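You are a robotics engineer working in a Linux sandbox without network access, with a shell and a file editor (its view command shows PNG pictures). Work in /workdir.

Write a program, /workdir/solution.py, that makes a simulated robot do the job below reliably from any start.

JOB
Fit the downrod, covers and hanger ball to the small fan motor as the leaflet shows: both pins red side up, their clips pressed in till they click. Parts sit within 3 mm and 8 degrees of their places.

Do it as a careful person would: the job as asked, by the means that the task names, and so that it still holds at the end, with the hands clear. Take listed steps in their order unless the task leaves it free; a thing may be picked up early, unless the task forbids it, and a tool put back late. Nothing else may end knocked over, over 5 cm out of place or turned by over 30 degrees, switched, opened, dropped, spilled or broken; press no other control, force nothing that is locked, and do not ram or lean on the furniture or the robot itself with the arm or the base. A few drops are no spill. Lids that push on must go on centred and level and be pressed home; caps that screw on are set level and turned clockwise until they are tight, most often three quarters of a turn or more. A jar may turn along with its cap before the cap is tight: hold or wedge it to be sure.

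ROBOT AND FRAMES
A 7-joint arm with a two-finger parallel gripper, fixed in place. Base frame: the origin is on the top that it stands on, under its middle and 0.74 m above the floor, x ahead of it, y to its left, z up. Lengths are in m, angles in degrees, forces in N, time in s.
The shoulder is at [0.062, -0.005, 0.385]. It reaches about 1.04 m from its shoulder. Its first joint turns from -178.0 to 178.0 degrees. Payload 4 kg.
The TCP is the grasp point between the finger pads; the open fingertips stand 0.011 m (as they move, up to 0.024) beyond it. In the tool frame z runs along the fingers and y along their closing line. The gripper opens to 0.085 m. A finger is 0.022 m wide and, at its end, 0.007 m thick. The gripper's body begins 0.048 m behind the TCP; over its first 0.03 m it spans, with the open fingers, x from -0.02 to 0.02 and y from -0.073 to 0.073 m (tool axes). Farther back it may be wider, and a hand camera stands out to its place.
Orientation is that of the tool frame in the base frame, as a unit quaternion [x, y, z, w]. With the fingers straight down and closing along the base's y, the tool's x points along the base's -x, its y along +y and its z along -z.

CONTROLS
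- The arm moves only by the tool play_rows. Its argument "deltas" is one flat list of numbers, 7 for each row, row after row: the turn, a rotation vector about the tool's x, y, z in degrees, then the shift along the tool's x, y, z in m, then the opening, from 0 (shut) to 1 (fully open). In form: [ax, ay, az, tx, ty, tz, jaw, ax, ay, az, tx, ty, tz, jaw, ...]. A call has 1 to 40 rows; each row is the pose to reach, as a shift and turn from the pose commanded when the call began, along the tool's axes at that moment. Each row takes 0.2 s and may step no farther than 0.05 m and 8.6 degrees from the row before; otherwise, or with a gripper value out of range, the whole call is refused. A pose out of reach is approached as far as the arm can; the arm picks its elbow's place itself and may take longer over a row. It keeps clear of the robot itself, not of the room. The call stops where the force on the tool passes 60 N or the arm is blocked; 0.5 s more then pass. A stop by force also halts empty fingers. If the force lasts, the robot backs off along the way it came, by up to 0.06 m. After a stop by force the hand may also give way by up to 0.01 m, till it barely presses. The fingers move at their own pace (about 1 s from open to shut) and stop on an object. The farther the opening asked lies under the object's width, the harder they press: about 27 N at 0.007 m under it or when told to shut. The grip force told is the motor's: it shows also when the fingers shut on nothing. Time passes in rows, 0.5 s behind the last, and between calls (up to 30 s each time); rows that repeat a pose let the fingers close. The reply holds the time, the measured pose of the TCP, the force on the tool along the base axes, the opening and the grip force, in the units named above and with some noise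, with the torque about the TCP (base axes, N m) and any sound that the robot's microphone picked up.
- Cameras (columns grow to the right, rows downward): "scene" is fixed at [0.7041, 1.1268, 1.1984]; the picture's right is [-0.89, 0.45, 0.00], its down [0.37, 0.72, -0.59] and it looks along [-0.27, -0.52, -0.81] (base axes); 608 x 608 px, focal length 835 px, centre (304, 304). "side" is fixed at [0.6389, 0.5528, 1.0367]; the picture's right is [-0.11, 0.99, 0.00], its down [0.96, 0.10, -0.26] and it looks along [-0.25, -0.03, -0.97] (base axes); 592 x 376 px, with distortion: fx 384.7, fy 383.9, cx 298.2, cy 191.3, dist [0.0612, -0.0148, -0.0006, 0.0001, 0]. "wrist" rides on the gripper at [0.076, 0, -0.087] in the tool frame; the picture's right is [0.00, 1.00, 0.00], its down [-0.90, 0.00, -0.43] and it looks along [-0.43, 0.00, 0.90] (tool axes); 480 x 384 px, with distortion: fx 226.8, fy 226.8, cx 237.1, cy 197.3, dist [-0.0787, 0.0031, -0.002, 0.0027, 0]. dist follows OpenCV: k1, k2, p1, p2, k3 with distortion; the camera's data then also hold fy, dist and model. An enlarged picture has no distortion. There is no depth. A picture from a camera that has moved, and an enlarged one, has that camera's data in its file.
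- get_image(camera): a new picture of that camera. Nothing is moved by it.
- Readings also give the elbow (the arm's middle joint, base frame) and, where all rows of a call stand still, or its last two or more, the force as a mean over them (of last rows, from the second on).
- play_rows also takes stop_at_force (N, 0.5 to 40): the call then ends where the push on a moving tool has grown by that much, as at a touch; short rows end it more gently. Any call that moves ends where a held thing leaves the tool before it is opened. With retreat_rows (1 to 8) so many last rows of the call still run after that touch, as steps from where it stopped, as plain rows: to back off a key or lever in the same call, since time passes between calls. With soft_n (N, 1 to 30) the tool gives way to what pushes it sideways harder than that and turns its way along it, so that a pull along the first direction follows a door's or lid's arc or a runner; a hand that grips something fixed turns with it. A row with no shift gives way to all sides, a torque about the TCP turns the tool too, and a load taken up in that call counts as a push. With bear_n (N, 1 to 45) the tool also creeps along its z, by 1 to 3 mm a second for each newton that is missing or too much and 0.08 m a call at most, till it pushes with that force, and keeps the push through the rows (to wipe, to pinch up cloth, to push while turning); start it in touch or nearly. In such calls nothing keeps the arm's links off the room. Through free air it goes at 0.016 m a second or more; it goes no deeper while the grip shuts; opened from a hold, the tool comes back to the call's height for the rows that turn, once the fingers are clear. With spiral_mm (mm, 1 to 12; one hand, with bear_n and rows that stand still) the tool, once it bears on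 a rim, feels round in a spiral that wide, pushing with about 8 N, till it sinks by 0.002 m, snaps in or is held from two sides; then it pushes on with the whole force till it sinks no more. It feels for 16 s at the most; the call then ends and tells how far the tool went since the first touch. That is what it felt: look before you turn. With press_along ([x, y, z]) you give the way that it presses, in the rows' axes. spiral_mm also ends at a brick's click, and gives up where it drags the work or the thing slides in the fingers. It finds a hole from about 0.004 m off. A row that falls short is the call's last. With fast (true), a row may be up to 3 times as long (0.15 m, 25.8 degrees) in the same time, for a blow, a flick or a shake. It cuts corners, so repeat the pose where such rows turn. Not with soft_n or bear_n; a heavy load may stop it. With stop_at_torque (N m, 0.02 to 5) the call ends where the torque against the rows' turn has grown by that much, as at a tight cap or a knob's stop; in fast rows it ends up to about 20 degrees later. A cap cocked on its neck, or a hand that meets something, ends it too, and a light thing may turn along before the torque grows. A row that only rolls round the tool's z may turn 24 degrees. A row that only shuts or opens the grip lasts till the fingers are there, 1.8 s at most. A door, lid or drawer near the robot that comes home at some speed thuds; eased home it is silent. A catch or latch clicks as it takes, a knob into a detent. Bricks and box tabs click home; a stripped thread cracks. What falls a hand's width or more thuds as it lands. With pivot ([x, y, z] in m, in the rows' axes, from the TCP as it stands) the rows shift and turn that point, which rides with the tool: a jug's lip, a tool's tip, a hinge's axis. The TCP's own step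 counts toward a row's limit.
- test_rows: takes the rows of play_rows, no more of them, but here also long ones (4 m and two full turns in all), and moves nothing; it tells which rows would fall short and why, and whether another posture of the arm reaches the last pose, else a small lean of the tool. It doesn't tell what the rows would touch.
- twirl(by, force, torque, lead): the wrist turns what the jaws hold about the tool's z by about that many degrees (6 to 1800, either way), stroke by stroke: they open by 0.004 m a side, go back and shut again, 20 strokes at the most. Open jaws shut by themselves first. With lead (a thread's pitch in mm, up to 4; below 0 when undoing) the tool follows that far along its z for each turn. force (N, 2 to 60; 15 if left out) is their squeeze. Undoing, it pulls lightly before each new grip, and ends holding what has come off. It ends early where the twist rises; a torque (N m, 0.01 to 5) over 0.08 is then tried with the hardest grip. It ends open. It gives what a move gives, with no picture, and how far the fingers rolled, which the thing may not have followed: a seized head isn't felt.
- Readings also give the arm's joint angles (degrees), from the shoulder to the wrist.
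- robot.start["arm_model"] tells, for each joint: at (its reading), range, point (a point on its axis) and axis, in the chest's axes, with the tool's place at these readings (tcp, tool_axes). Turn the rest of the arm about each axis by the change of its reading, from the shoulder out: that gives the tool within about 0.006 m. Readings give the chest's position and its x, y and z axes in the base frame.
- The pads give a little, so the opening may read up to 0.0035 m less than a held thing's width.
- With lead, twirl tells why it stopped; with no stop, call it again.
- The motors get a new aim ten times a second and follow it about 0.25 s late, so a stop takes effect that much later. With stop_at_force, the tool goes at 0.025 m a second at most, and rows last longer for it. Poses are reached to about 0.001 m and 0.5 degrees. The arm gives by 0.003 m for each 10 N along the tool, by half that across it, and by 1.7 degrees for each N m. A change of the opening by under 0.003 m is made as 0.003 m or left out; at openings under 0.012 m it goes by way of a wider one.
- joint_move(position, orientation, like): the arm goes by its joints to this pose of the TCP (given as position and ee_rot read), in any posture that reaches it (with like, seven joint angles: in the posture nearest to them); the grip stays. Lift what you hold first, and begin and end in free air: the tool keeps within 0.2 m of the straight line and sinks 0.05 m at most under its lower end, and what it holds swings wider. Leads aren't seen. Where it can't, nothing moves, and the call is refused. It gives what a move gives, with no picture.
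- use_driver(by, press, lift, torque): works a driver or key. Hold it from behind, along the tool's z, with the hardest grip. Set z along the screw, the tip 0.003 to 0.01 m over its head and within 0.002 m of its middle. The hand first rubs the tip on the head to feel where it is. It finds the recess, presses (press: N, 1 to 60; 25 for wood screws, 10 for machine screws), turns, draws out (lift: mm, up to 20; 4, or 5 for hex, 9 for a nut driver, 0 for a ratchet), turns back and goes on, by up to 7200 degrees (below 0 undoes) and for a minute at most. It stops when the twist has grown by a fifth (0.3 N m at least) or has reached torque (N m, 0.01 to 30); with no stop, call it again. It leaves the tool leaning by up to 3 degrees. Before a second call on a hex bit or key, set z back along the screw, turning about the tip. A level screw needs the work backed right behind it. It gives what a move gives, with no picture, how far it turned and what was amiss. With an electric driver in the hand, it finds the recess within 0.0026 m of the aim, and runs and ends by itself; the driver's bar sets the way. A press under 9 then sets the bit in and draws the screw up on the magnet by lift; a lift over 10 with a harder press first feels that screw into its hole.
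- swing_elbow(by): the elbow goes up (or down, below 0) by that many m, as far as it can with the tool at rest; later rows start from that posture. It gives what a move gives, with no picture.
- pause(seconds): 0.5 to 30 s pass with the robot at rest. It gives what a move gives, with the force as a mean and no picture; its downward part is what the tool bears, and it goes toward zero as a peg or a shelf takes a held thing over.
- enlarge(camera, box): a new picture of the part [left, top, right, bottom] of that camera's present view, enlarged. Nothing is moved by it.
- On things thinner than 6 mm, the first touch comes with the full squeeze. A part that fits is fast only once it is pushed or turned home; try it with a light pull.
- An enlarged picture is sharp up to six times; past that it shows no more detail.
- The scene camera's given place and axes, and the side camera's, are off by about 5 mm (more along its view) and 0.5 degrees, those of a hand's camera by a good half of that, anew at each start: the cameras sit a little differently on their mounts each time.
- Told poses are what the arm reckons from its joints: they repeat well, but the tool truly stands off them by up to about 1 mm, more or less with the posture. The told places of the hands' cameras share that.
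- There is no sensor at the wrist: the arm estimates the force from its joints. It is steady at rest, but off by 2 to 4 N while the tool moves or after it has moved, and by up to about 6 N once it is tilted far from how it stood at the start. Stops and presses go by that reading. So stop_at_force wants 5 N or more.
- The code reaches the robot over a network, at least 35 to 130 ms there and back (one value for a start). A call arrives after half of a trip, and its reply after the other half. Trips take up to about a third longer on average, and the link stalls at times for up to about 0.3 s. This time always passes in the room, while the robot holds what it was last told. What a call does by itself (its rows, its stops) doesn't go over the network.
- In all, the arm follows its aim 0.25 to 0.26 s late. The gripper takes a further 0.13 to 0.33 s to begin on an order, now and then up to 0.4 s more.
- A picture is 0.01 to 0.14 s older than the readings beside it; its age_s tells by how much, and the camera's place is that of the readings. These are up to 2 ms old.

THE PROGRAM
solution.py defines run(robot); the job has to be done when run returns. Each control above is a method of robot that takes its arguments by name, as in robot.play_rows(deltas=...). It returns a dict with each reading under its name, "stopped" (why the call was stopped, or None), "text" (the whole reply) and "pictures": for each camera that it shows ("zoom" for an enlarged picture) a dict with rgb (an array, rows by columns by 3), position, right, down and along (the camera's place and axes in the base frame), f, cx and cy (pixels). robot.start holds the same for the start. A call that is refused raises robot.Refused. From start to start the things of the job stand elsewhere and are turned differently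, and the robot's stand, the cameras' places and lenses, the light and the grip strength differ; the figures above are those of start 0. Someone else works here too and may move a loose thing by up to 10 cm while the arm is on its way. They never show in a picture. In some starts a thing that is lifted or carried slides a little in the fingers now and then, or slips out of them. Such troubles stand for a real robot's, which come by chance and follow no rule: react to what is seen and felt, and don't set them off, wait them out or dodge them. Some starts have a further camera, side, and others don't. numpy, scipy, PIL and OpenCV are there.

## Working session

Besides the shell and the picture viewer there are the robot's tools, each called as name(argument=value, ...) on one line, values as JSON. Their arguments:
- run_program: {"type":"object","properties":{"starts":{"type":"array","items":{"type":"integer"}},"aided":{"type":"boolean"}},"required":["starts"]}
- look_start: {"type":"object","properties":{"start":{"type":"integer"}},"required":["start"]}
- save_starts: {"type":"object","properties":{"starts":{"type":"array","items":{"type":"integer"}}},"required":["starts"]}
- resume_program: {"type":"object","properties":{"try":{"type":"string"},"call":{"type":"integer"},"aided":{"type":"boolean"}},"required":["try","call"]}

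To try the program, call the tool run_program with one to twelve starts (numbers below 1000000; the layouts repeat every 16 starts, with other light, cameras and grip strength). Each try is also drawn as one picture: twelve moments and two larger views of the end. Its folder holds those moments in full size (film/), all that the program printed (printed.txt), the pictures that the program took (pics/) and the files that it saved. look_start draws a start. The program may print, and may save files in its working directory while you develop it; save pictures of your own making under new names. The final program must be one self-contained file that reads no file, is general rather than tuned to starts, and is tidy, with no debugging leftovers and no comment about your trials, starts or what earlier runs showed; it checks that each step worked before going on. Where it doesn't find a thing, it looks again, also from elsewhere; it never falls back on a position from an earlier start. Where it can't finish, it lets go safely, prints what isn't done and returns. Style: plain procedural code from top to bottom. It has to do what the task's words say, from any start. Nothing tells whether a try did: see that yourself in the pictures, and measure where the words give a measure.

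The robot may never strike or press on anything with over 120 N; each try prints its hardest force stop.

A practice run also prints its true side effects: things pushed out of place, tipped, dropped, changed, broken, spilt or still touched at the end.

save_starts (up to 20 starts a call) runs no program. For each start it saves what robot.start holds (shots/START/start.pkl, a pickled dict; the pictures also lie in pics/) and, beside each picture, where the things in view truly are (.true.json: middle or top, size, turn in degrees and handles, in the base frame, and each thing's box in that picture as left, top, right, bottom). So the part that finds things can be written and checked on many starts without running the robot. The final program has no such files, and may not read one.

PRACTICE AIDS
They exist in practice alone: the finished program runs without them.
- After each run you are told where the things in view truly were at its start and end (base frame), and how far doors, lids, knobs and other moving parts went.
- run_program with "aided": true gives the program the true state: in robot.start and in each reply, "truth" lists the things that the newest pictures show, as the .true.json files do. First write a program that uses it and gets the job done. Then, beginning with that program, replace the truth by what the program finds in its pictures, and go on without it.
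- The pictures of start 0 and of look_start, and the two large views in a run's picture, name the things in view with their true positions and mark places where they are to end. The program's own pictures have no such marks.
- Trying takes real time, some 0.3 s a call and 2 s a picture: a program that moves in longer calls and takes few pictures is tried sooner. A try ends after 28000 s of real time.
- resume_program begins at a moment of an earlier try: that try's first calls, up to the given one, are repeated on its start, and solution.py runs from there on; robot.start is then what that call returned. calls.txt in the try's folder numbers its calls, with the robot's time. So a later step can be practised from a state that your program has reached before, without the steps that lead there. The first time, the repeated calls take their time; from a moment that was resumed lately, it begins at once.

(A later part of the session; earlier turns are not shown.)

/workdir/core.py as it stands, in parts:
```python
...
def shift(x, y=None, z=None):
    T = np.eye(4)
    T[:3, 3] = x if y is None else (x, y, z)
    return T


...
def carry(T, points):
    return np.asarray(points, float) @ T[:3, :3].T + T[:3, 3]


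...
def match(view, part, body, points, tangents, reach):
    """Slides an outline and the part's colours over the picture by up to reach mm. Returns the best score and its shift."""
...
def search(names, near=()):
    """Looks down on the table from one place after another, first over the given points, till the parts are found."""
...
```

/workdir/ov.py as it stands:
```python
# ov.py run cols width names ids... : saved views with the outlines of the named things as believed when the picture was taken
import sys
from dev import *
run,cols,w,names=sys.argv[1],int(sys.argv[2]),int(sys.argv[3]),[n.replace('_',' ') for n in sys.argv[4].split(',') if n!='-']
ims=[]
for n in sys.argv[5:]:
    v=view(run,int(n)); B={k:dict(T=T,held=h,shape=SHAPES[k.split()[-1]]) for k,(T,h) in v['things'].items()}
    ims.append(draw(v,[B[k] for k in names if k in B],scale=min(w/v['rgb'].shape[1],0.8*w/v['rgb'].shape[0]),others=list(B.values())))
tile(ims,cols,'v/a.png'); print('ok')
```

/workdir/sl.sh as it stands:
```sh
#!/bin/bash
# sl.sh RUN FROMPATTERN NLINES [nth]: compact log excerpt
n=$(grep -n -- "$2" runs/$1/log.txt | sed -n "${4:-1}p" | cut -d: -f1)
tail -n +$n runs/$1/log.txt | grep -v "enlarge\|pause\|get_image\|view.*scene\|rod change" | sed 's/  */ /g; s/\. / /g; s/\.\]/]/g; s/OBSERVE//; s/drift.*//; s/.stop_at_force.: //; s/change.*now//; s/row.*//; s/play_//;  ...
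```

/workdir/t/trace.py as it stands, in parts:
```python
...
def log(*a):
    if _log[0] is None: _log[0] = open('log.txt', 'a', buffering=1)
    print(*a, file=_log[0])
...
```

```bash
cd /workdir && ./sl.sh 030_start218 ">> lay_down upper clip" 75 | cut -c1-200; python3 -m t.tpin 030_start218 clip 205 207 211 213 215 217 219 221 223 225 227 229 | cut -c1-200
```

```text
>> lay_down upper clip
 #488  t 696.7 [-21.3 6.2 370.3] [-88.9 -0.5 180] F [0.3 -1.3 -0.5] w 1.2 
 #489 joint t 707.9 [-144.9 -115.6 370] [90.8 1.7 179.7] F [0.6 -0.2 -0.7] w 1.2 [2 22 -4 86 3 71 129]
 #490  t 710.7 [-145.5 -116 113.6] [90.7 1.7 179.9] F [0.2 -1.4 0.9] w 1.2 
 v217 ok ['upper clip'] [] 0.98 [[0.96, 0.61], [0.99, 0.57]]  upper clip  [-145.3 -110.8 59.4] [179.8 0.1 1.4] 
 #494  {6} t 713.8 [-144.1 -115.7 95.8] [90.7 0.3 179.9] F [-0.1 -0.9 2.3] w 1.2 
 v219 ok ['upper clip'] [] 0.98 [[0.97, 0.64], [0.99, 0.56]]  upper clip  [-144.2 -109.3 41.8] [179.9 -0.3 -0] 
 #498  {6} t 716.6 [-146 -116.4 81.6] [90.7 0.3 179.9] F [1 -0.4 1.7] w 1.2 
 #499  {6} t 718.4 [-145.3 -116.2 79.9] [91.1 0.2 179.7] F [-0.1 -0.4 2.1] w 1.2 STOP 
 #500  t 719.1 [-145.7 -117.3 80.8] [90.5 0.5 179.2] F [1.1 0.1 0.8] w 1.2 
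 #501  {6} t 720.6 [-145.5 -117.4 79.9] [90.6 0.4 179.7] F [0.1 0.2 1.9] w 1.2 STOP 
 #502  t 721.4 [-145.3 -116 81] [90.6 0.4 179.7] F [-1.8 0.5 2.1] w 1.2 
 #503  {6} t 723.1 [-145.8 -115.8 79.7] [90.6 0.3 179.8] F [-0.7 -0.3 1] w 1.2 STOP 
 #504  t 724.1 [-144.8 -117 81.3] [91.1 0.5 179.2] F [0.3 -0.7 0.6] w 1.2 
 #505  {6} t 725.6 [-144.9 -116.9 79.6] [91.1 0.5 179.2] F [0.6 1.1 1.7] w 1.2 STOP 
 #506  t 726.4 [-145.7 -117.4 81.3] [90.6 0.4 179.7] F [1 -0.3 0.7] w 1.2 
 #507  {6} t 727.9 [-145.8 -117 79.7] [90.6 0.3 179.8] F [0.8 0.4 1.5] w 1.2 STOP 
 #508  t 728.7 [-145.5 -117 80.8] [90.6 0.4 179.7] F [0.2 -0.6 -1.1] w 1.2 
 #509  {6} t 730.2 [-145.6 -117.2 79.7] [90.6 0.4 179.7] F [-0.7 -1.6 1.2] w 1.2 STOP 
 #510  t 730.9 [-145.4 -116.5 80.8] [90.6 0.2 179.7] F [-0.8 0.3 -0] w 1.2 
 #511  {6} t 732.4 [-144.9 -116.5 79.7] [90.6 0.4 179.7] F [-1 -0.4 1.9] w 1.2 STOP 
 #512  t 733.2 [-145.2 -116.7 80.8] [91.1 0.5 179.2] F [1.4 -1.2 0.9] w 1.2 
 #513  {6} t 734.9 [-144.7 -116.6 79.6] [91.1 0.5 179.2] F [0.1 -1.3 2.4] w 1.2 STOP 
 #514  t 735.8 [-145.2 -117.7 81.4] [90.6 0.4 179.7] F [0.6 0.9 2.4] w 1.2 
 #515  {6} t 737.7 [-144.6 -117.7 79.6] [90.6 0.3 179.8] F [0.9 -0.6 2.5] w 1.2 STOP 
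 #516  t 738.6 [-145 -116 81.8] [90.6 0.4 179.7] F [-0.6 -0.1 0.2] w 1.2 
 #517  {6} t 740.3 [-145.5 -116.1 79.5] [90.6 0.1 179.4] F [-0.6 -0.6 0.4] w 1.2 STOP 
 #518  t 741.3 [-147.1 -116.5 80.6] [90.6 0.1 179.4] F [0.1 -2.1 0.4] w 1.2 
 #519  {6} t 742.8 [-146.2 -116.8 79.5] [90.6 0 179.5] F [0.4 0.4 0.8] w 1.2 STOP 
 #520  t 743.9 [-143.8 -116.9 80.7] [91.1 0.5 179.7] F [-0.8 -0.6 -0.1] w 1.2 
 #521  {6} t 745.6 [-144.1 -116.6 79.5] [91.1 0.5 179.8] F [0.3 -0.8 0.8] w 1.2 STOP 
 #522  t 746.5 [-145.1 -119 80.9] [90.6 0.5 179.7] F [0.4 0.4 1.2] w 1.2 
 #523  {6} t 748.2 [-145 -117.3 79.5] [90.6 0.5 179.8] F [0.6 0 1.5] w 1.2 STOP 
 #524  t 749.2 [-145.7 -115.5 81.6] [90.6 0.2 179] F [-0.4 -1.3 0.2] w 1.2 
>> let_go upper clip
 #525  t 750.6 [-145.7 -115.6 81.6] [90.6 0.2 179] F [-0.3 -1.2 0.2] w 4.7 
 #526  t 753.0 [-145.7 -116.5 131.1] [90.5 0.3 179.1] F [-1.2 -0.1 -2] w 4.7 
PLAN upper clip cpu 7 ('[-0 5 57] [90 0 180]', 'w 1 cost 0', 'direct short 0 roll 0')
>> pick upper clip
 #527  t 762.5 [-146.7 -115.8 220.7] [90.6 0.2 179] F [-1.1 -0.6 0.4] w 4.7 
 #528 joint t 768.8 [-104.3 -111.8 219.7] [-0.2 25 180] F [-0.7 -0.6 0.4] w 4.7 [16 51 2 67 11 84 27]
 #529  t 770.3 [-104.6 -112.3 123] [-0.2 25 180] F [-1.3 -0.4 0.8] w 4.7 
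 v221 BAD ['upper clip'] [] 0.48 [[0.27, 1.0], [0.51, 0.93]]  upper clip  [-144.9 -108.2 27.1] [179.9 0.5 -0.1] 
TROUBLE the upper clip is not seen where it was
>> recover upper clip
 #533  t 774.7 [-104.5 -112.3 173.4] [-0.2 24.8 -180] F [0.6 0 -0.2] w 4.7 
>> inspect_pin upper pin
 #534  t 777.8 [-104 -111.9 340] [-0.2 24.8 -180] F [-0.9 -0.5 -0.4] w 4.7 
 #535 joint t 779.8 [30.3 0.5 339.6] [1.1 0.2 -179.8] F [-1.5 -0.5 -0.1] w 4.7 [24 37 -1 66 1 77 20]
 #536  t 780.8 [30.1 0 321.1] [1.1 0.2 -179.7] F [0.7 0.6 1.7] w 4.7 
 v223 ok ['ball'] [] 0.92 [[0.91, 0.85], [0.92, 1.0]]  ball  [-0.3 0.4 194.7] [1.2 -0 0.1] misfit [-0 0.6 0.1]
 v225LIKELIEST upper pin of 48 q 0.91 colour 0.98 [15.7 0.5 226.6] [0.6 -0.3 -0] cpu 4
>> search
 #542 joint t 788.9 [-185.7 -78 354.7] [-40.2 -10 -179.8] F [1.3 -0.6 1.2] w 4.7 [3 10 -1 106 0 54 0]
 v227 v228LIKELIEST upper clip of 1 q 0.72 colour 1.00 [-143.1 -116.7 16] [0.3 0.6 -2.6] cpu 0
RECOGNISE upper clip False None [-145 -114.4 13.7] [0 0 0] cpu 0
 v230LIKELIEST upper clip of 1 q 0.76 colour 1.00 [-204.2 -112.6 17.5] [1 8.3 1.5] cpu 0
RECOGNISE upper clip False None [-205 -114.4 13.7] [0 0 0] cpu 0
 v232LIKELIEST upper clip of 4 q 0.82 colour 1.00 [-163.5 -110 8.4] [-87.9 1.6 -1.9] cpu 1
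RECOGNISE upper clip True True [-174.9 -118.1 9] [-68.6 -0 -0] cpu 1
PLAN upper clip cpu 7 ('[-0 5 57] [90 0 180]', 'w 1 cost 0', 'direct short 0 roll 0')
>> pick upper clip
205 scene [([-203.8, -113.0, 34.0], 0.4, 2)]
207 scene [([-205.2, -113.0, 80.0], 0.4, 0)]
211 wrist [([-52.5, -0.9, 282.0], 2.4, 0), ([-20.0, 3.6, 117.0], 0.4, 0)]
213 wrist [([-52.5, -0.9, 282.0], 2.4, 0), ([-20.0, 3.6, 117.0], 0.4, 0)]
215 wrist [([-21.4, 0.8, 260.0], 1.4, 0)]
217 wrist [([-145.8, -114.0, 79.0], -178.6, 2)]
219 wrist [([-145.1, -113.3, 61.0], -178.6, 1)]
221 wrist [([-171.2, -112.8, 18.0], 0.4, 114)]
223 wrist [([-171.2, -112.8, 18.0], 0.4, 114)]
225 wrist [([-171.2, -112.8, 18.0], 0.4, 114)]
227 wrist [([-171.2, -112.8, 18.0], 0.4, 114)]
229 scene [([-171.2, -112.8, 18.0], 0.4, 114)]
```

```bash
cd /workdir && sed -n 50,90p src/b_shapes2.py; rm -f v/a.png; python3 ov.py 030_start218 3 480 - 200 227 219 && echo ok
```

```text
                        marks=[both_sides(rectangle(8.1, 14.3, -1.6, 1.6, 51.4, 0.5)), cross_hole(16, 3.3, BALL_HOLE)])


def pin_shape():
    """Origin where the shank leaves the head; the shank runs along -x and the red face looks along z."""
    shank = turned_shape([(0, -PIN_LENGTH), (1.3, -PIN_LENGTH), (3, -39.4), (3, 0), (0, 0)], rims=(1,), flanks=(1, 2), pitch=0.8)
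    axis, a = turn(Y, 90), np.linspace(0, 2 * np.pi, 25)
    hole = stroke(np.c_[1.62 * np.cos(a) - PIN_HOLE, 1.62 * np.sin(a), np.sqrt(9 - (1.62 * np.sin(a)) ** 2)], 9)
    head = block_shape([(0, 11, -6, 6, -7, 7)], pitch=6)
    corners = np.array([(x, y, z) for x in (0.27, 10.7) for y in (-5.75, 5.75) for z in (-6.75, 6.75)])
    edges = [stroke([corners[i], corners[i + k]], 0.8)[1:-1] for k in (1, 2, 4) for i in range(8) if not i & k]
    lines = [moved(axis, shank["lines"][::3]), hole, moved(turn(X, 180), hole), *edges,
             rectangle(0.78, 10.2, -5.25, 5.25, 7.1, 0.6)]
    return dict(lines=np.vstack(lines), flanks=shank["flanks"], axis=axis, bound=(np.array([-16.0, 0, 0]), 29.0),
                solid=lambda points: head["solid"](points) | shank["solid"](points @ axis[:3, :3]),
                distance=lambda points: np.minimum(head["distance"](points), shank["distance"](points @ axis[:3, :3])),
                skin=np.vstack([head["skin"], carry(axis, shank["skin"][::3])]))


def clip_shape():
    """Origin at the tip of the straight leg; the loop stands along z and bulges along y."""
    course = [(0, 0), (0, 24.3), (-1.2, 27.5), (-3, 30.2), (-3.4, 33.8), (-2.8, 37.5), (0, 39.8), (3.6, 40.6), (6.9, 39.5),
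              (9.4, 37), (9.8, 34), (8.8, 29.3), (6.9, 24), (1.8, 14.4), (2.2, 12.8), (4.5, 10), (4.2, 6.5), (7.2, 0)]
    wire = stroke([(0, y, z) for y, z in course], 0.6)
    return dict(block_shape([(-0.7, 0.7, -4, 10.5, 0, 41.3)], wire), wire=True, solid=lambda points: points[..., 0] > np.inf)


SHAPES = dict(motor=motor_shape(), board=board_shape(), holders=holders_shape(), rod=rod_shape(), cover=cover_shape(),
              ring=ring_shape(), canopy=canopy_shape(), ball=ball_shape(), pin=pin_shape(), clip=clip_shape())
STAND = block_shape([(-85, 140, -140, 240, 0, 115), (-90, -5, 135, 220, 100, 1200)], pitch=500)   # the robot's plate and pole

# Colours, points that have them, and the way that these must face to be seen, if any.
PAINT = dict(
    rod=[("white", circle(5, z, 4)[:, :3], None) for z in (50, 120)], cover=[("white", circle(26, 45, 10)[:, :3], None)],
    ring=[("brass", circle(24, 6, 10)[:, :3], None)], canopy=[("white", circle(44, 26, 10)[:, :3], None)],
    ball=[("black", circle(14, 25, 10)[:, :3], None), ("red", np.array([(x, 0, 51.4) for x in (-12, -10, 10, 12)]), Z)], clip=[],
    pin=[("grey", np.outer(range(-32, -2, 6), X), None), ("other", carry(shift(-20, 0, 0) @ turn(Y, 90), circle(11, 0, 10)[:, :3]), None)] + [
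        ("grey" if roll else "red", carry(turn(X, roll), circle(2, 6.5, 4)[:, :3] + 5.5 * X), turn(X, roll)[:3, 2])
        for roll in (0, 90, 180, 270)])
ok
ok
```

View /workdir/v/a.png

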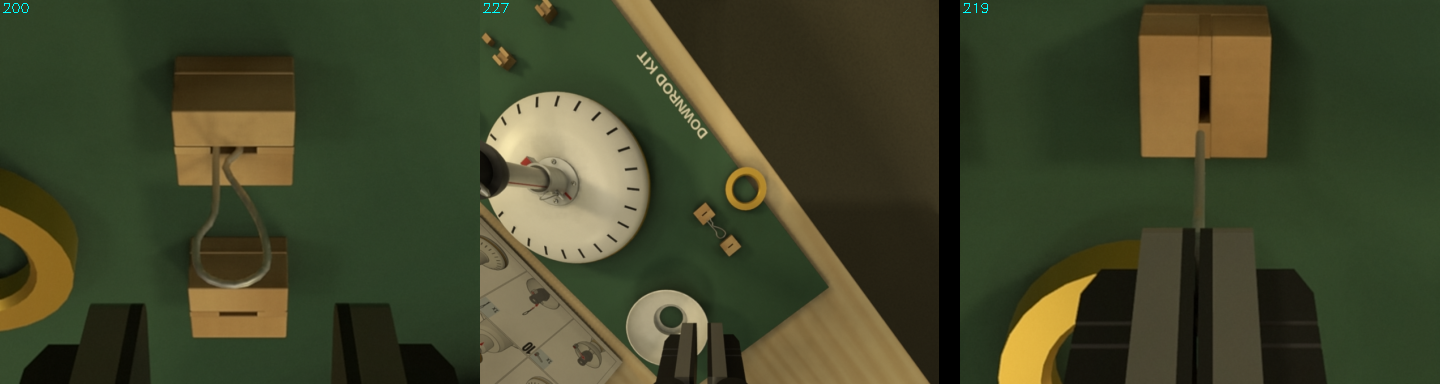

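```bash
cd /workdir && ./sl.sh 030_start175 ">> bring_in upper pin" 95 | cut -c1-190 | grep -v "^ rod\|^ ball" | head -90
```

```text
>> bring_in upper pin
 #619  t 1021.1 [-54.9 -134.6 340.9] [9.5 -6.7 179.9] F [-0.8 -0.9 0.6] w 12.0 
 #620 joint t 1023.7 [86.9 2.5 339.3] [1.2 -0.5 178.7] F [-0.7 -1.1 0.2] w 12.0 [68 38 1 65 0 76 24]
 #621  t 1025.3 [87 2.2 248.2] [1 -0.6 178.7] F [0.2 -0.9 -0.4] w 12.0 
 v242 ok ['ball'] [] 0.86 [[0.73, 0.13], [0.91, 1.0]]  ball  [1 0.1 195.1] [1 0.1 0.2] misfit [0.3 1.4 0.4]
 v244 ok ['upper pin', 'ball', 'rod'] [] 0.78 [[0.81, 1.0], [0.73, 0.16]]  upper pin  [75.3 0.8 227.7] [1.1 -1.9 -0.4] misfit [58 0.8 2]
 #627  {8} t 1029.3 [81.1 3.6 247.3] [1.5 1.5 178.9] F [0.4 -0.5 -0.5] w 12.0 
 v246 ok ['upper pin', 'ball', 'rod'] [] 0.73 [[0.71, 1.0], [0.46, 0.22]]  upper pin  [68.4 1.8 227.2] [1.4 0.2 0.5] misfit [51.3 0.3 0.5]
 #631  {8} t 1033.2 [77.6 2.7 247.7] [1.5 1.3 178.9] F [0.5 -0.7 0.4] w 12.0 
 v248 ok ['upper pin', 'ball', 'rod'] [] 0.75 [[0.72, 1.0], [0.83, 0.1]]  upper pin  [65.8 1.9 227.8] [1.2 3.2 -0.2] misfit [48.7 0.8 3.2]
 #635  {8} t 1036.9 [74.4 2.6 247.7] [1.4 -1.9 178.8] F [-0.5 -0.3 0.4] w 12.0 
>> slide_home upper pin
 #636  {7.0} t 1038.7 [66 1.9 247] [1.4 -1.8 178.9] F [0.8 -0.4 0.2] w 12.0 
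 v250 ok ['ball'] [] 0.71 [[0.38, 0.17], [0.82, 0.72]]  ball  [-0.3 -0.4 195.1] [1.3 0.4 0.6] misfit [0.3 2.1 0.7]
 v252 ok ['upper pin', 'ball', 'rod'] [] 0.81 [[0.81, 1.0], [0.76, 0.07]]  upper pin  [52.9 -0 230] [1.3 -2.5 -0.1] misfit [38.7 3.3 2.6]
 #642  {7.0} t 1045.0 [64.9 2.3 248] [1.7 -2.2 178.7] F [2 0.1 0.9] w 12.0 STOP 
 v254 ok ['ball'] [] 0.67 [[0.37, 0.09], [0.72, 0.87]]  ball  [-5.3 -1 194.7] [1.9 -0.6 1] misfit [-0.1 5 1.2]
 v256 ok ['upper pin', 'ball', 'rod'] [] 0.68 [[0.73, 1.0], [0.83, 0.08]]  upper pin  [54.6 0.5 229] [1.2 0.5 -0.7] misfit [46.3 2.6 0.9]
 v258LIKELIEST upper pin of 36 q 0.75 colour 0.80 [-0.9 0.1 -1.4] [0.3 -1.3 0.6] cpu 4
SLID? upper pin False
 #650  {15} t 1054.4 [66.4 2.2 246.7] [1.7 -2 178.7] F [-0.7 -0.1 0.4] w 12.0 
 #651  t 1055.2 [66.5 2 247.6] [1.7 -2.1 178.8] F [-0.7 -0.4 0.3] w 12.0 
 #652  {7.5} t 1056.7 [64 2.2 248.2] [1.8 -2.6 178.7] F [4.6 -0.3 -0] w 12.0 
 v260 ok ['ball'] [] 0.79 [[0.84, 0.09], [0.78, 0.96]]  ball  [-6.9 0.2 194.5] [3.3 -1.7 1.1] misfit [-0.3 1.4 2.8]
 v262 ok ['upper pin', 'ball', 'rod'] [] 0.77 [[0.81, 1.0], [0.73, 0.24]]  upper pin  [52.3 0.9 226.1] [1.7 -3.7 -0] misfit [44 0.5 3.7]
 #658  {7.5} t 1061.5 [59.4 3.3 250.1] [1.9 -3.1 178.6] F [10 -0.3 0.5] w 12.0 
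 v264 ok ['ball'] [] 0.62 [[0.38, 0.16], [0.7, 0.75]]  ball  [-6.9 0.1 194.7] [3.5 -2.1 0.9] misfit [-0.1 2 3.2]
 v266 ok ['upper pin', 'ball', 'rod'] [] 0.72 [[0.71, 1.0], [0.78, 0.06]]  upper pin  [49.9 1.9 229.9] [1.3 2.7 -0.5] misfit [45.4 3.2 2.8]
 #664  {15} t 1067.1 [62.1 3.2 248.7] [1.9 -2.9 178.8] F [7.3 -0.2 -0.9] w 12.0 
 #665  t 1068.0 [62.3 3 248.5] [1.9 -2.7 178.8] F [6.5 -0.2 1.1] w 12.0 
 #666  {8.0} t 1069.8 [57 3.3 250.6] [1.9 -3 178.7] F [10.1 -0.9 2.6] w 12.0 
 v268 ok ['ball'] [] 0.71 [[0.3, 0.13], [0.8, 0.75]]  ball  [-11.8 0.1 194.8] [5.3 -3.6 0.7] misfit [0 3.1 5.4]
 v270 ok ['upper pin', 'ball', 'rod'] [] 0.80 [[0.86, 1.0], [0.7, 0.23]]  upper pin  [46.3 1.7 227.3] [1.9 -4.2 0.1] misfit [44.2 1.1 4.2]
 #672  {15} t 1075.0 [60.3 3.3 248.7] [1.8 -3 178.9] F [8.3 -0.6 0.4] w 12.0 
 #673  t 1075.8 [60.3 3.2 248.7] [1.8 -2.8 178.9] F [8.5 -0.7 0.5] w 12.0 
 #674  {8.5} t 1077.5 [51.3 3.2 249] [1.6 -2.7 178.9] F [6 -0.3 1.4] w 12.0 
 v272 ok ['ball'] [] 0.74 [[0.72, 0.09], [0.75, 0.83]]  ball  [-15.9 -1.4 194.9] [5.8 -4 0.7] misfit [0.1 5 6.1]
 v274 ok ['upper pin', 'ball', 'rod'] [] 0.72 [[0.69, 1.0], [0.81, 0.08]]  upper pin  [41.9 1.7 228.6] [1.5 -0.7 -0.1] misfit [45.2 2.7 0.7]
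 v276LIKELIEST upper pin of 36 q 0.76 colour 0.80 [-2 0.1 -3.7] [0.3 -6.7 -0.2] cpu 3
SLID? upper pin False
 #682  {15} t 1086.7 [52.5 2.6 246.7] [1.5 -1.9 179] F [0.8 -0.3 0.9] w 12.0 
 #683  t 1087.7 [52.5 1.1 246.4] [1.4 -1.9 179] F [0.2 0 1] w 12.0 
 #684  {9.0} t 1089.0 [50.5 1.9 248] [1.6 -2.7 178.9] F [6.3 -0.3 0.2] w 12.0 
 v278 ok ['ball'] [] 0.79 [[0.81, 0.09], [0.78, 0.88]]  ball  [-18.1 -0.8 194.5] [7.4 -3.5 0.6] misfit [-0.3 1 7]
 v280 ok ['upper pin', 'ball', 'rod'] [] 0.71 [[0.68, 1.0], [0.82, 0.06]]  upper pin  [41.2 1.2 228.1] [1.4 -1.8 -0.2] misfit [46.1 2.2 1.8]
 #690  {15} t 1093.9 [52 1.3 247.2] [1.5 -2 178.9] F [0.8 -0.3 1] w 12.0 
 #691  t 1094.8 [51.6 2 247.9] [1.5 -2.2 178.9] F [1.3 -0.3 0.3] w 12.0 
```

```bash
cd /workdir && rm -f v/a.png; python3 ov.py 030_start175 4 400 "upper pin,ball" 244 245 246 247 248 249 252 253 && echo ok; python3 -m t.tpin 030_start175 pin 240 242 244 246 248 250 252 254 256 | cut -c1-200; grep -n "PLAN upper pin\|>> pick upper pin\|>> lay_down upper" runs/030_start175/log.txt | cut -c1-200
```

```text
ok
ok
240 wrist [([-80.6, -138.7, 59.9], 10.0, 6), ([0.3, 0.3, 106.9], 0.0, 0)]
242 wrist [([59.3, 1.4, 226.9], 1.0, 2), ([0.3, 0.3, 106.9], 0.0, 0)]
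244 wrist [([59.3, 1.4, 226.9], 1.0, 2), ([0.3, 0.3, 106.9], 0.0, 0)]
246 wrist [([51.3, 1.4, 226.9], 2.0, 1), ([0.3, 0.3, 106.9], 0.0, 0)]
248 wrist [([49.3, 1.4, 225.9], 2.0, 1), ([0.3, 0.3, 106.9], 0.0, 0)]
250 wrist [([38.3, 0.4, 223.9], 2.0, 3), ([0.3, -0.7, 106.9], 0.0, 1)]
252 wrist [([38.3, 0.4, 223.9], 2.0, 3), ([0.3, -0.7, 106.9], 0.0, 0)]
254 wrist [([37.3, 0.4, 224.9], 2.0, 4), ([0.3, 0.3, 106.9], 0.0, 0)]
256 wrist [([37.3, 0.4, 224.9], 2.0, 3), ([0.3, 0.3, 106.9], 1.0, 0)]
1164:PLAN upper pin cpu 3 None
1165:PLAN upper pin cpu 14 ('[ 5.5  6.6 28.3] [-90. -25. 180.]', 'w 11 cost 34', 'place [ -64.3 -137.2   16.5] [10.  -6.6 -0. ]')
1166:>> pick upper pin
1199:>> lay_down upper pin
1226:PLAN upper pin cpu 7 ('[11.5  0.  21.7] [  0.   0. 180.]', 'w 12 cost -12', 'direct short 0 roll 0')
1227:>> pick upper pin
1581:>> lay_down upper pin
1606:PLAN upper pin cpu 5 ('[11.5  0.  21.7] [  0.   0. 180.]', 'w 12 cost -12', 'direct short 0 roll 0')
1607:>> pick upper pin
1940:>> lay_down upper pin
1965:PLAN upper pin cpu 7 ('[11.5  0.  21.7] [  0.   0. 180.]', 'w 12 cost -12', 'direct short 0 roll 0')
1966:>> pick upper pin
2279:>> lay_down upper pin
2304:PLAN upper pin cpu 5 ('[11.5  0.  21.7] [  0.   0. 180.]', 'w 12 cost -12', 'direct short 0 roll 0')
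2305:>> pick upper pin
2514:>> lay_down upper pin
2539:PLAN upper pin cpu 8 ('[11.5  0.  21.7] [  0.   0. 180.]', 'w 12 cost -12', 'direct short 0 roll 0')
2540:>> pick upper pin
2847:>> lay_down upper pin
2872:PLAN upper pin cpu 7 ('[11.5  0.  21.7] [  0.   0. 180.]', 'w 12 cost -12', 'direct short 0 roll 0')
2873:>> pick upper pin
3200:>> lay_down upper pin
3222:PLAN upper pin cpu 0 None
3223:PLAN upper pin cpu 11 ('[ 11.5 -21.7  -0. ] [180.   0.  90.]', 'w 14 cost -12', 'place [  67.1 -130.6   15. ] [143.9  -3.3 -89.9]')
3224:>> pick upper pin
3253:PLAN upper pin cpu 0 None
3254:PLAN upper pin cpu 14 ('[ 15.6 -21.8   0. ] [ 10.   0. -90.]', 'w 14 cost -4', 'place [  93.  -149.2   15. ] [-35.4  -3.8 -89.8]')
3255:>> pick upper pin
3265:PLAN upper pin cpu 0 None
3266:PLAN upper pin cpu 16 ('[  5.5 -28.3   6.6] [  90.  -65. -180.]', 'w 11 cost 38', 'place [  93.  -149.2   15.2] [-35.3  -4.1 -88.6]')
3267:>> pick upper pin
3280:PLAN upper pin cpu 0 None
3281:PLAN upper pin cpu 14 ('[ 15.6 -21.8   0. ] [ 10.   0. -90.]', 'w 14 cost -4', 'place [  93.1 -149.2   15. ] [-35.1  -4.1 -90.4]')
3282:>> pick upper pin
3295:PLAN upper pin cpu 0 None
3296:PLAN upper pin cpu 13 ('[  5.5 -29.6   3.9] [  90.  -65. -180.]', 'w 11 cost 42', 'place [  93.  -149.2   15.1] [-35.3  -3.9 -88.9]')
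3297:>> pick upper pin
3336:>> lay_down upper pin
3362:PLAN upper pin cpu 0 None
3363:PLAN upper pin cpu 3 ('[ 5.5 21.2 19.8] [-90. -45. 180.]', 'w 11 cost 24', 'place [  93.8 -147.9   16.5] [-30.   -6.6  -0. ]')
3364:>> pick upper pin
3394:>> lay_down upper pin
3428:PLAN upper pin cpu 0 None
3429:PLAN upper pin cpu 47 ('[ 11.5  -0.  -21.7] [ 0.  0. -0.]', 'w 12 cost -12', 'place [  95.7 -137.2   16.2] [ 10.   -6.1 179.5]')
3430:>> pick upper pin
3467:>> lay_down upper pin
3491:PLAN upper pin cpu 0 None
3492:PLAN upper pin cpu 38 ('[-26.1  -0.  -24. ] [180. -35.   0.]', 'w 6 cost 58', 'place [  80. -140.   20.] [-133.6   90.   -23.6]')
3493:>> pick upper pin
3531:>> lay_down upper pin
3559:PLAN upper pin cpu 0 None
3560:PLAN upper pin cpu 2 ('[-34.9   0.   20.7] [  0. -55. 180.]', 'w 6 cost 58', 'place [  93.8 -132.    16.5] [30.  -6.6 -0. ]')
3561:>> pick upper pin
3591:>> lay_down upper pin
3623:PLAN upper pin cpu 5 ('[15.6  0.  20.3] [  0.  10. 180.]', 'w 12 cost -10', 'direct short 0 roll 0')
3624:>> pick upper pin
```

View /workdir/v/a.png

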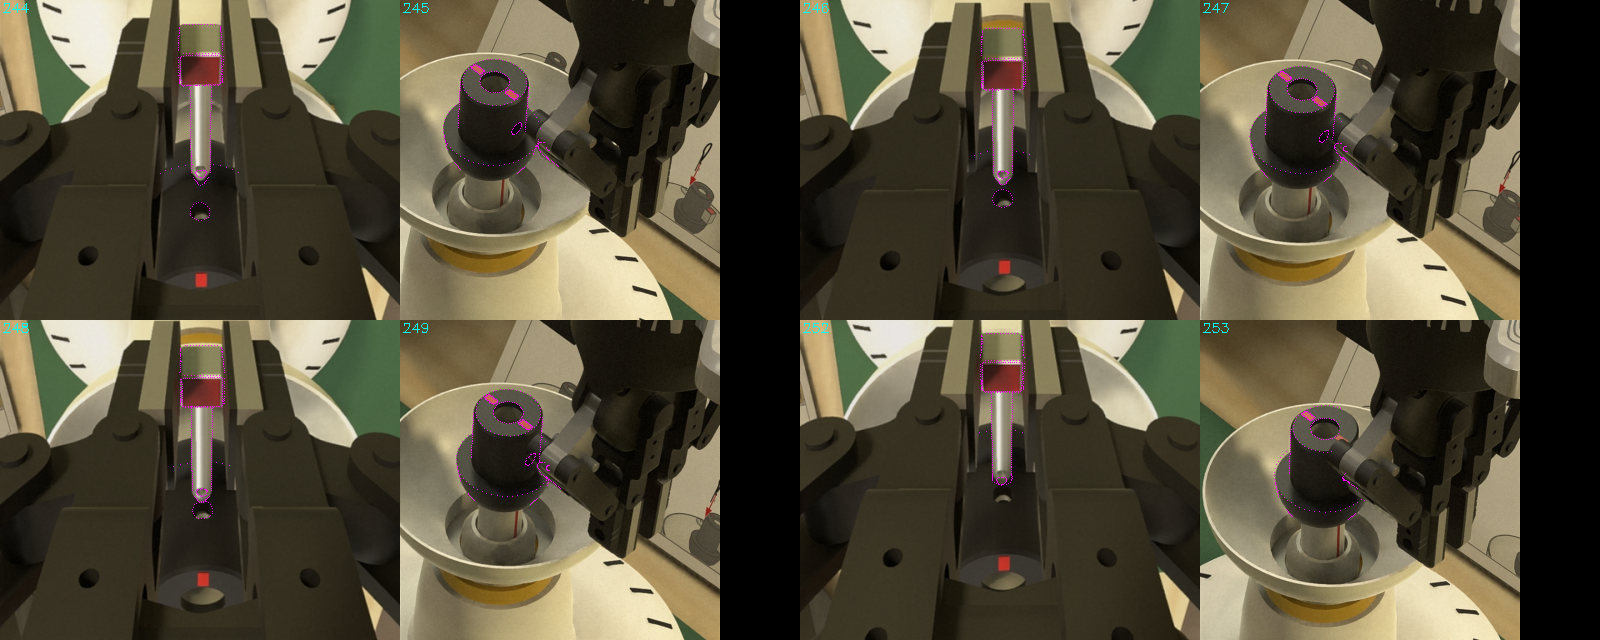

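```bash
cd /workdir && cat > t/pinst.py <<'EOF'
# in-hand tip position of pins at lift and at each station; whether the entry was blocked
import re,sys,glob,numpy as np
from dev import *
def P(txt):
    v=[np.array(x.split(),float) for x in re.findall(r'\[([^\]]*)\]',txt)[:2]]
    T=shift(v[0]); T[:3,:3]=Rotation.from_euler('ZYX',v[1],degrees=True).as_matrix(); return T
for f in sorted(sum((glob.glob(f'runs/{p}_start*/log.txt') for p in sys.argv[1:]),[])):
    L=open(f).read().split('\n')
    for i,l in enumerate(L):
        m=re.match(r'>> bring_in (\w+) pin',l)
        if not m: continue
        name=m[1]+' pin'; j=max(k for k in range(i) if L[k].startswith('>> lift'))
        plan=[x for x in L[:j] if x.startswith('PLAN '+name)][-1]
        tip=np.array([-43.2,0,0]); D=np.eye(4); out=[]; k=j; blocked=0; first=None
        while not L[k].startswith(('>> let_go','TROUBLE','END','>> lay')):
            x=L[k]
            if x.startswith('>> slide_home') and first is None: first=k
            if x.startswith('OBSERVE') and "['"+name in x:
                sh=eval(re.search(r'(\[\[.*\]\])',x)[1]); D=D@P(L[k+1].split('change')[1]) 
                c=carry(P(L[k+1].split('change')[1]),tip)-tip
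                mis=re.search(r'misfit \[([^\]]*)\]',L[k+1]); mis=np.array(mis[1].split(),float) if mis else [99]
                if first is None: out.append('%+.1f/%+.1f(%.2f,%.2f|%.2f)'%(c[0],c[2],sh[0][0],sh[1][0],sh[1][1]))
                elif mis[0]>41: blocked+=1
            k+=1
        g=re.search(r"\('\[([^\]]*)\] \[([^\]]*)\]",plan)
        print(f[5:8],f.split('start')[1][:3],name[0],'yaw/lean',np.array(g[2].split(),float)[:2].round().astype(int).tolist(),' '.join(out),'BLOCKED %d'%blocked if blocked else '',L[k][:30] if L[k].startswith('TROUBLE') else '')
EOF
python3 -m t.pinst 026 027 029 030 > v/pinst.txt; wc -l v/pinst.txt; grep -c BLOCKED v/pinst.txt; grep "BLOCKED\|TROUBLE" v/pinst.txt | cut -c1-200; echo; awk '{print $3,$5,$6}' v/pinst.txt | sort | uniq -c; grep -v BLOCKED v/pinst.txt | grep "|0\.[01].) *$" | cut -c1-170 | head -40
```

```text
98 v/pinst.txt
13
026 191 u yaw/lean [0, 0] -0.9/-0.6(0.90,0.88|1.00) +0.5/-1.6(0.77,0.73|0.21) -0.2/-2.1(0.85,0.70|0.19) +0.2/-1.8(0.86,0.79|0.19) BLOCKED 1 TROUBLE the upper pin does not
026 197 u yaw/lean [0, 0] -1.1/-1.4(0.82,0.77|0.31) -0.3/-0.6(0.72,0.63|0.14) +0.2/-0.2(0.83,0.51|0.05) +0.2/-0.3(0.70,0.82|0.11) -0.2/+0.4(0.84,0.00|0.00) BLOCKED 1 
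026 197 u yaw/lean [0, 0] -1.1/-1.4(0.82,0.77|0.31) -0.3/-0.6(0.72,0.63|0.14) +0.2/-0.2(0.83,0.51|0.05) +0.2/-0.3(0.70,0.82|0.11) -0.2/+0.4(0.84,0.00|0.00) BLOCKED 1 
026 198 u yaw/lean [0, 0] -0.5/+0.7(0.89,0.73|0.19) -0.7/-0.5(0.87,0.78|0.27) -0.1/-0.1(0.91,0.79|0.26) +0.0/+0.0(0.91,0.83|0.29) BLOCKED 1 
027 202 u yaw/lean [0, 10] -0.4/-0.3(0.81,0.87|1.00) -0.1/+1.4(0.82,0.00|0.00) -0.7/-0.7(0.87,0.57|0.10) -0.8/-0.9(0.88,0.78|0.10) BLOCKED 1 
029 217 l yaw/lean [0, 25] +0.0/-0.8(0.87,0.89|0.81)  TROUBLE the lower pin slipped 
029 218 l yaw/lean [0, 18] +0.0/+1.0(0.87,0.90|0.94) -0.1/-2.3(0.89,0.00|0.00) -0.4/-1.7(0.81,0.87|0.06) -0.2/-0.2(0.82,0.00|0.00) BLOCKED 5 TROUBLE the lower pin does not
029 220 l yaw/lean [0, 25] -0.7/+0.8(0.80,0.89|1.00)  TROUBLE the lower pin slipped 
030 175 u yaw/lean [0, 0] +0.2/-0.1(0.83,0.71|0.10) +0.0/-2.1(0.81,0.73|0.16) +0.3/-1.5(0.71,0.46|0.22) +0.5/+1.5(0.72,0.83|0.10) BLOCKED 14 TROUBLE the upper pin does not
030 175 u yaw/lean [0, 0] +0.1/-0.3(0.86,0.82|0.42) +0.4/+0.4(0.68,0.67|0.06) -0.1/-2.9(0.85,0.74|0.26) +0.8/-2.0(0.84,0.60|0.16) BLOCKED 14 TROUBLE the upper pin does not
030 175 u yaw/lean [0, 0] +0.3/-2.1(0.81,0.82|0.43) -0.3/-1.4(0.88,0.69|0.11) -0.6/-1.4(0.85,0.69|0.10) -0.4/-1.3(0.71,0.55|0.17) BLOCKED 13 TROUBLE the upper pin does not
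030 175 u yaw/lean [0, 0] -0.2/+0.1(0.93,0.81|0.42) +0.2/+0.3(0.85,0.70|0.08) +0.0/+0.2(0.83,0.63|0.14) +0.0/+0.2(0.85,0.63|0.14) BLOCKED 7 TROUBLE the upper pin does not
030 175 u yaw/lean [0, 0] -0.4/-0.1(0.89,0.85|0.40) -0.3/-0.3(0.86,0.80|0.11) +0.5/+0.7(0.76,0.73|0.10) +0.1/+0.3(0.75,0.76|0.10) BLOCKED 13 TROUBLE the upper pin does not
030 175 u yaw/lean [0, 0] -0.9/-0.8(0.92,0.83|0.43) +0.6/-1.8(0.74,0.62|0.12) -0.2/-0.3(0.70,0.72|0.13) -0.3/-0.3(0.75,0.68|0.10) BLOCKED 14 TROUBLE the upper pin does not
030 191 u yaw/lean [0, 0] -0.7/-1.4(0.91,0.78|0.29) -0.1/+0.0(0.85,0.73|0.19) +0.0/-0.1(0.87,0.73|0.17) +0.0/+0.0(0.90,0.69|0.18) BLOCKED 1 
030 222 l yaw/lean [0, 25] -0.1/+0.3(0.77,0.00|0.00)  TROUBLE the lower pin slipped 

      7 l [0, 18]
     42 l [0, 25]
      1 l [180, -35]
     24 u [0, 0]
     17 u [0, 10]
      1 u [180, -25]
      6 u [180, 0]
026 189 l yaw/lean [0, 25] +0.4/-0.3(0.82,0.80|0.78) -0.3/+0.1(0.73,0.00|0.00) -0.2/-0.1(0.76,0.00|0.00) -0.2/+0.2(0.76,0.00|0.00)  
026 191 l yaw/lean [0, 25] -0.7/-0.5(0.86,0.94|0.39) +0.0/-0.2(0.83,0.96|0.21) +0.0/+0.3(0.85,0.88|0.20) -0.1/+0.3(0.83,0.90|0.19)  
026 194 u yaw/lean [180, 0] -0.1/+0.4(0.84,0.76|0.63) -0.4/+0.6(0.94,1.00|0.05) -0.1/+0.2(0.93,1.00|0.05) -0.3/+0.7(0.94,1.00|0.05)  
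026 196 l yaw/lean [0, 25] +0.0/-0.4(0.74,0.81|0.95) -0.2/+0.3(0.78,0.00|0.00) -0.1/+0.1(0.78,0.00|0.00) -0.1/+0.2(0.79,0.00|0.00)  
026 198 l yaw/lean [0, 25] -0.4/+0.3(0.95,0.91|0.67) +0.0/-0.1(0.88,0.00|0.00) -0.1/+0.5(0.86,0.00|0.00) -0.1/+0.6(0.85,0.00|0.00)  
026 199 l yaw/lean [0, 25] +0.4/+0.8(0.90,0.89|0.98) +0.0/-0.8(0.85,0.82|0.06) +0.0/+0.0(0.86,0.81|0.06) -0.2/-0.1(0.87,0.83|0.07)  
027 203 l yaw/lean [0, 25] +0.3/-0.2(0.96,0.81|0.66) +0.2/+0.0(0.91,0.67|0.07) -0.2/-0.2(0.90,0.69|0.05) -0.1/+0.7(0.92,0.00|0.00)  
027 206 l yaw/lean [0, 25] +0.8/-0.9(0.87,0.00|0.00) +0.5/-0.2(0.83,0.00|0.00) +0.4/-1.0(0.85,0.32|0.04) +0.5/-0.9(0.85,0.00|0.00)  
027 206 u yaw/lean [180, -25] -0.5/-0.2(0.95,0.88|1.00) -0.2/-0.4(0.85,0.72|0.20) -0.2/-0.6(0.80,0.64|0.15) +0.0/+0.1(0.86,0.65|0.16)  
027 207 u yaw/lean [0, 0] -1.1/-0.2(0.80,0.72|0.25) -0.5/-0.4(0.78,0.83|0.06) -0.3/-0.2(0.80,0.65|0.09) -0.3/-0.1(0.79,0.80|0.07)  
027 209 l yaw/lean [0, 25] +0.1/+0.8(0.89,0.71|0.46) -0.1/-0.5(0.86,0.00|0.00) -0.1/-0.4(0.77,0.00|0.00) -0.1/-0.3(0.82,0.00|0.00)  
029 212 l yaw/lean [0, 25] +0.5/-0.9(0.79,0.86|0.98) -0.2/+0.2(0.87,0.00|0.00) -0.2/+0.3(0.86,0.00|0.00) -0.2/+0.5(0.87,0.00|0.00)  
029 218 l yaw/lean [0, 18] -0.7/-0.3(0.81,0.97|0.41) -0.2/-1.8(0.85,0.00|0.00) -0.1/-0.3(0.79,0.00|0.00) +0.0/+0.1(0.80,0.00|0.00)  
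029 218 u yaw/lean [0, 10] -0.8/-0.1(0.81,0.85|1.00) -0.6/-0.4(0.87,0.53|0.05) -0.2/-0.2(0.87,0.62|0.06) -0.2/-0.2(0.87,0.52|0.06)  
029 221 l yaw/lean [0, 25] -1.2/+1.0(0.83,0.87|0.84) -0.2/-0.7(0.83,0.00|0.00) -0.2/-0.3(0.85,0.00|0.00) -0.2/-0.3(0.86,0.00|0.00)  
030 175 u yaw/lean [0, 10] -0.6/-0.4(0.85,0.79|0.46) +0.5/+0.0(0.90,0.47|0.26) -0.7/-1.8(0.59,0.44|0.12) +0.4/+1.9(0.73,0.41|0.16)  
030 191 l yaw/lean [0, 25] -0.5/-0.1(0.82,0.94|0.39) -0.1/-0.2(0.83,0.91|0.19) -0.2/-0.3(0.87,0.85|0.19) -0.3/+0.3(0.88,0.89|0.19)  
030 199 l yaw/lean [0, 25] +0.1/+0.8(0.93,0.84|0.95) +0.0/-0.1(0.82,0.79|0.05) +0.0/-0.2(0.83,0.74|0.06) +0.1/-0.2(0.83,0.73|0.05)  
030 212 l yaw/lean [0, 25] -0.9/-0.1(0.87,0.86|1.00) -0.2/+0.2(0.83,0.00|0.00) -0.2/+0.1(0.90,0.00|0.00) -0.1/+0.5(0.88,0.00|0.00)  
030 212 u yaw/lean [0, 10] -1.0/-0.4(0.89,0.89|0.56) -0.1/-0.1(0.91,0.77|0.05) -0.4/-0.2(0.90,0.76|0.05) -0.3/-0.1(0.92,0.70|0.05)  
030 218 l yaw/lean [0, 18] -0.4/+0.2(0.90,0.88|0.94) -0.1/-2.3(0.83,0.00|0.00) -0.0/-3.6(0.86,0.85|0.05) -0.1/-3.8(0.87,0.92|0.10)  
030 218 u yaw/lean [0, 10] -0.7/-0.1(0.84,0.84|1.00) -0.2/-0.3(0.90,0.52|0.06) -0.2/-0.3(0.89,0.58|0.06) -0.2/-0.2(0.88,0.58|0.06)  
030 226 u yaw/lean [180, 0] +0.1/+0.1(0.84,0.86|0.77) +0.3/-0.9(0.86,0.60|0.15) +0.0/+0.3(0.83,0.49|0.19) -0.2/+0.3(0.88,0.51|0.15)  
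```

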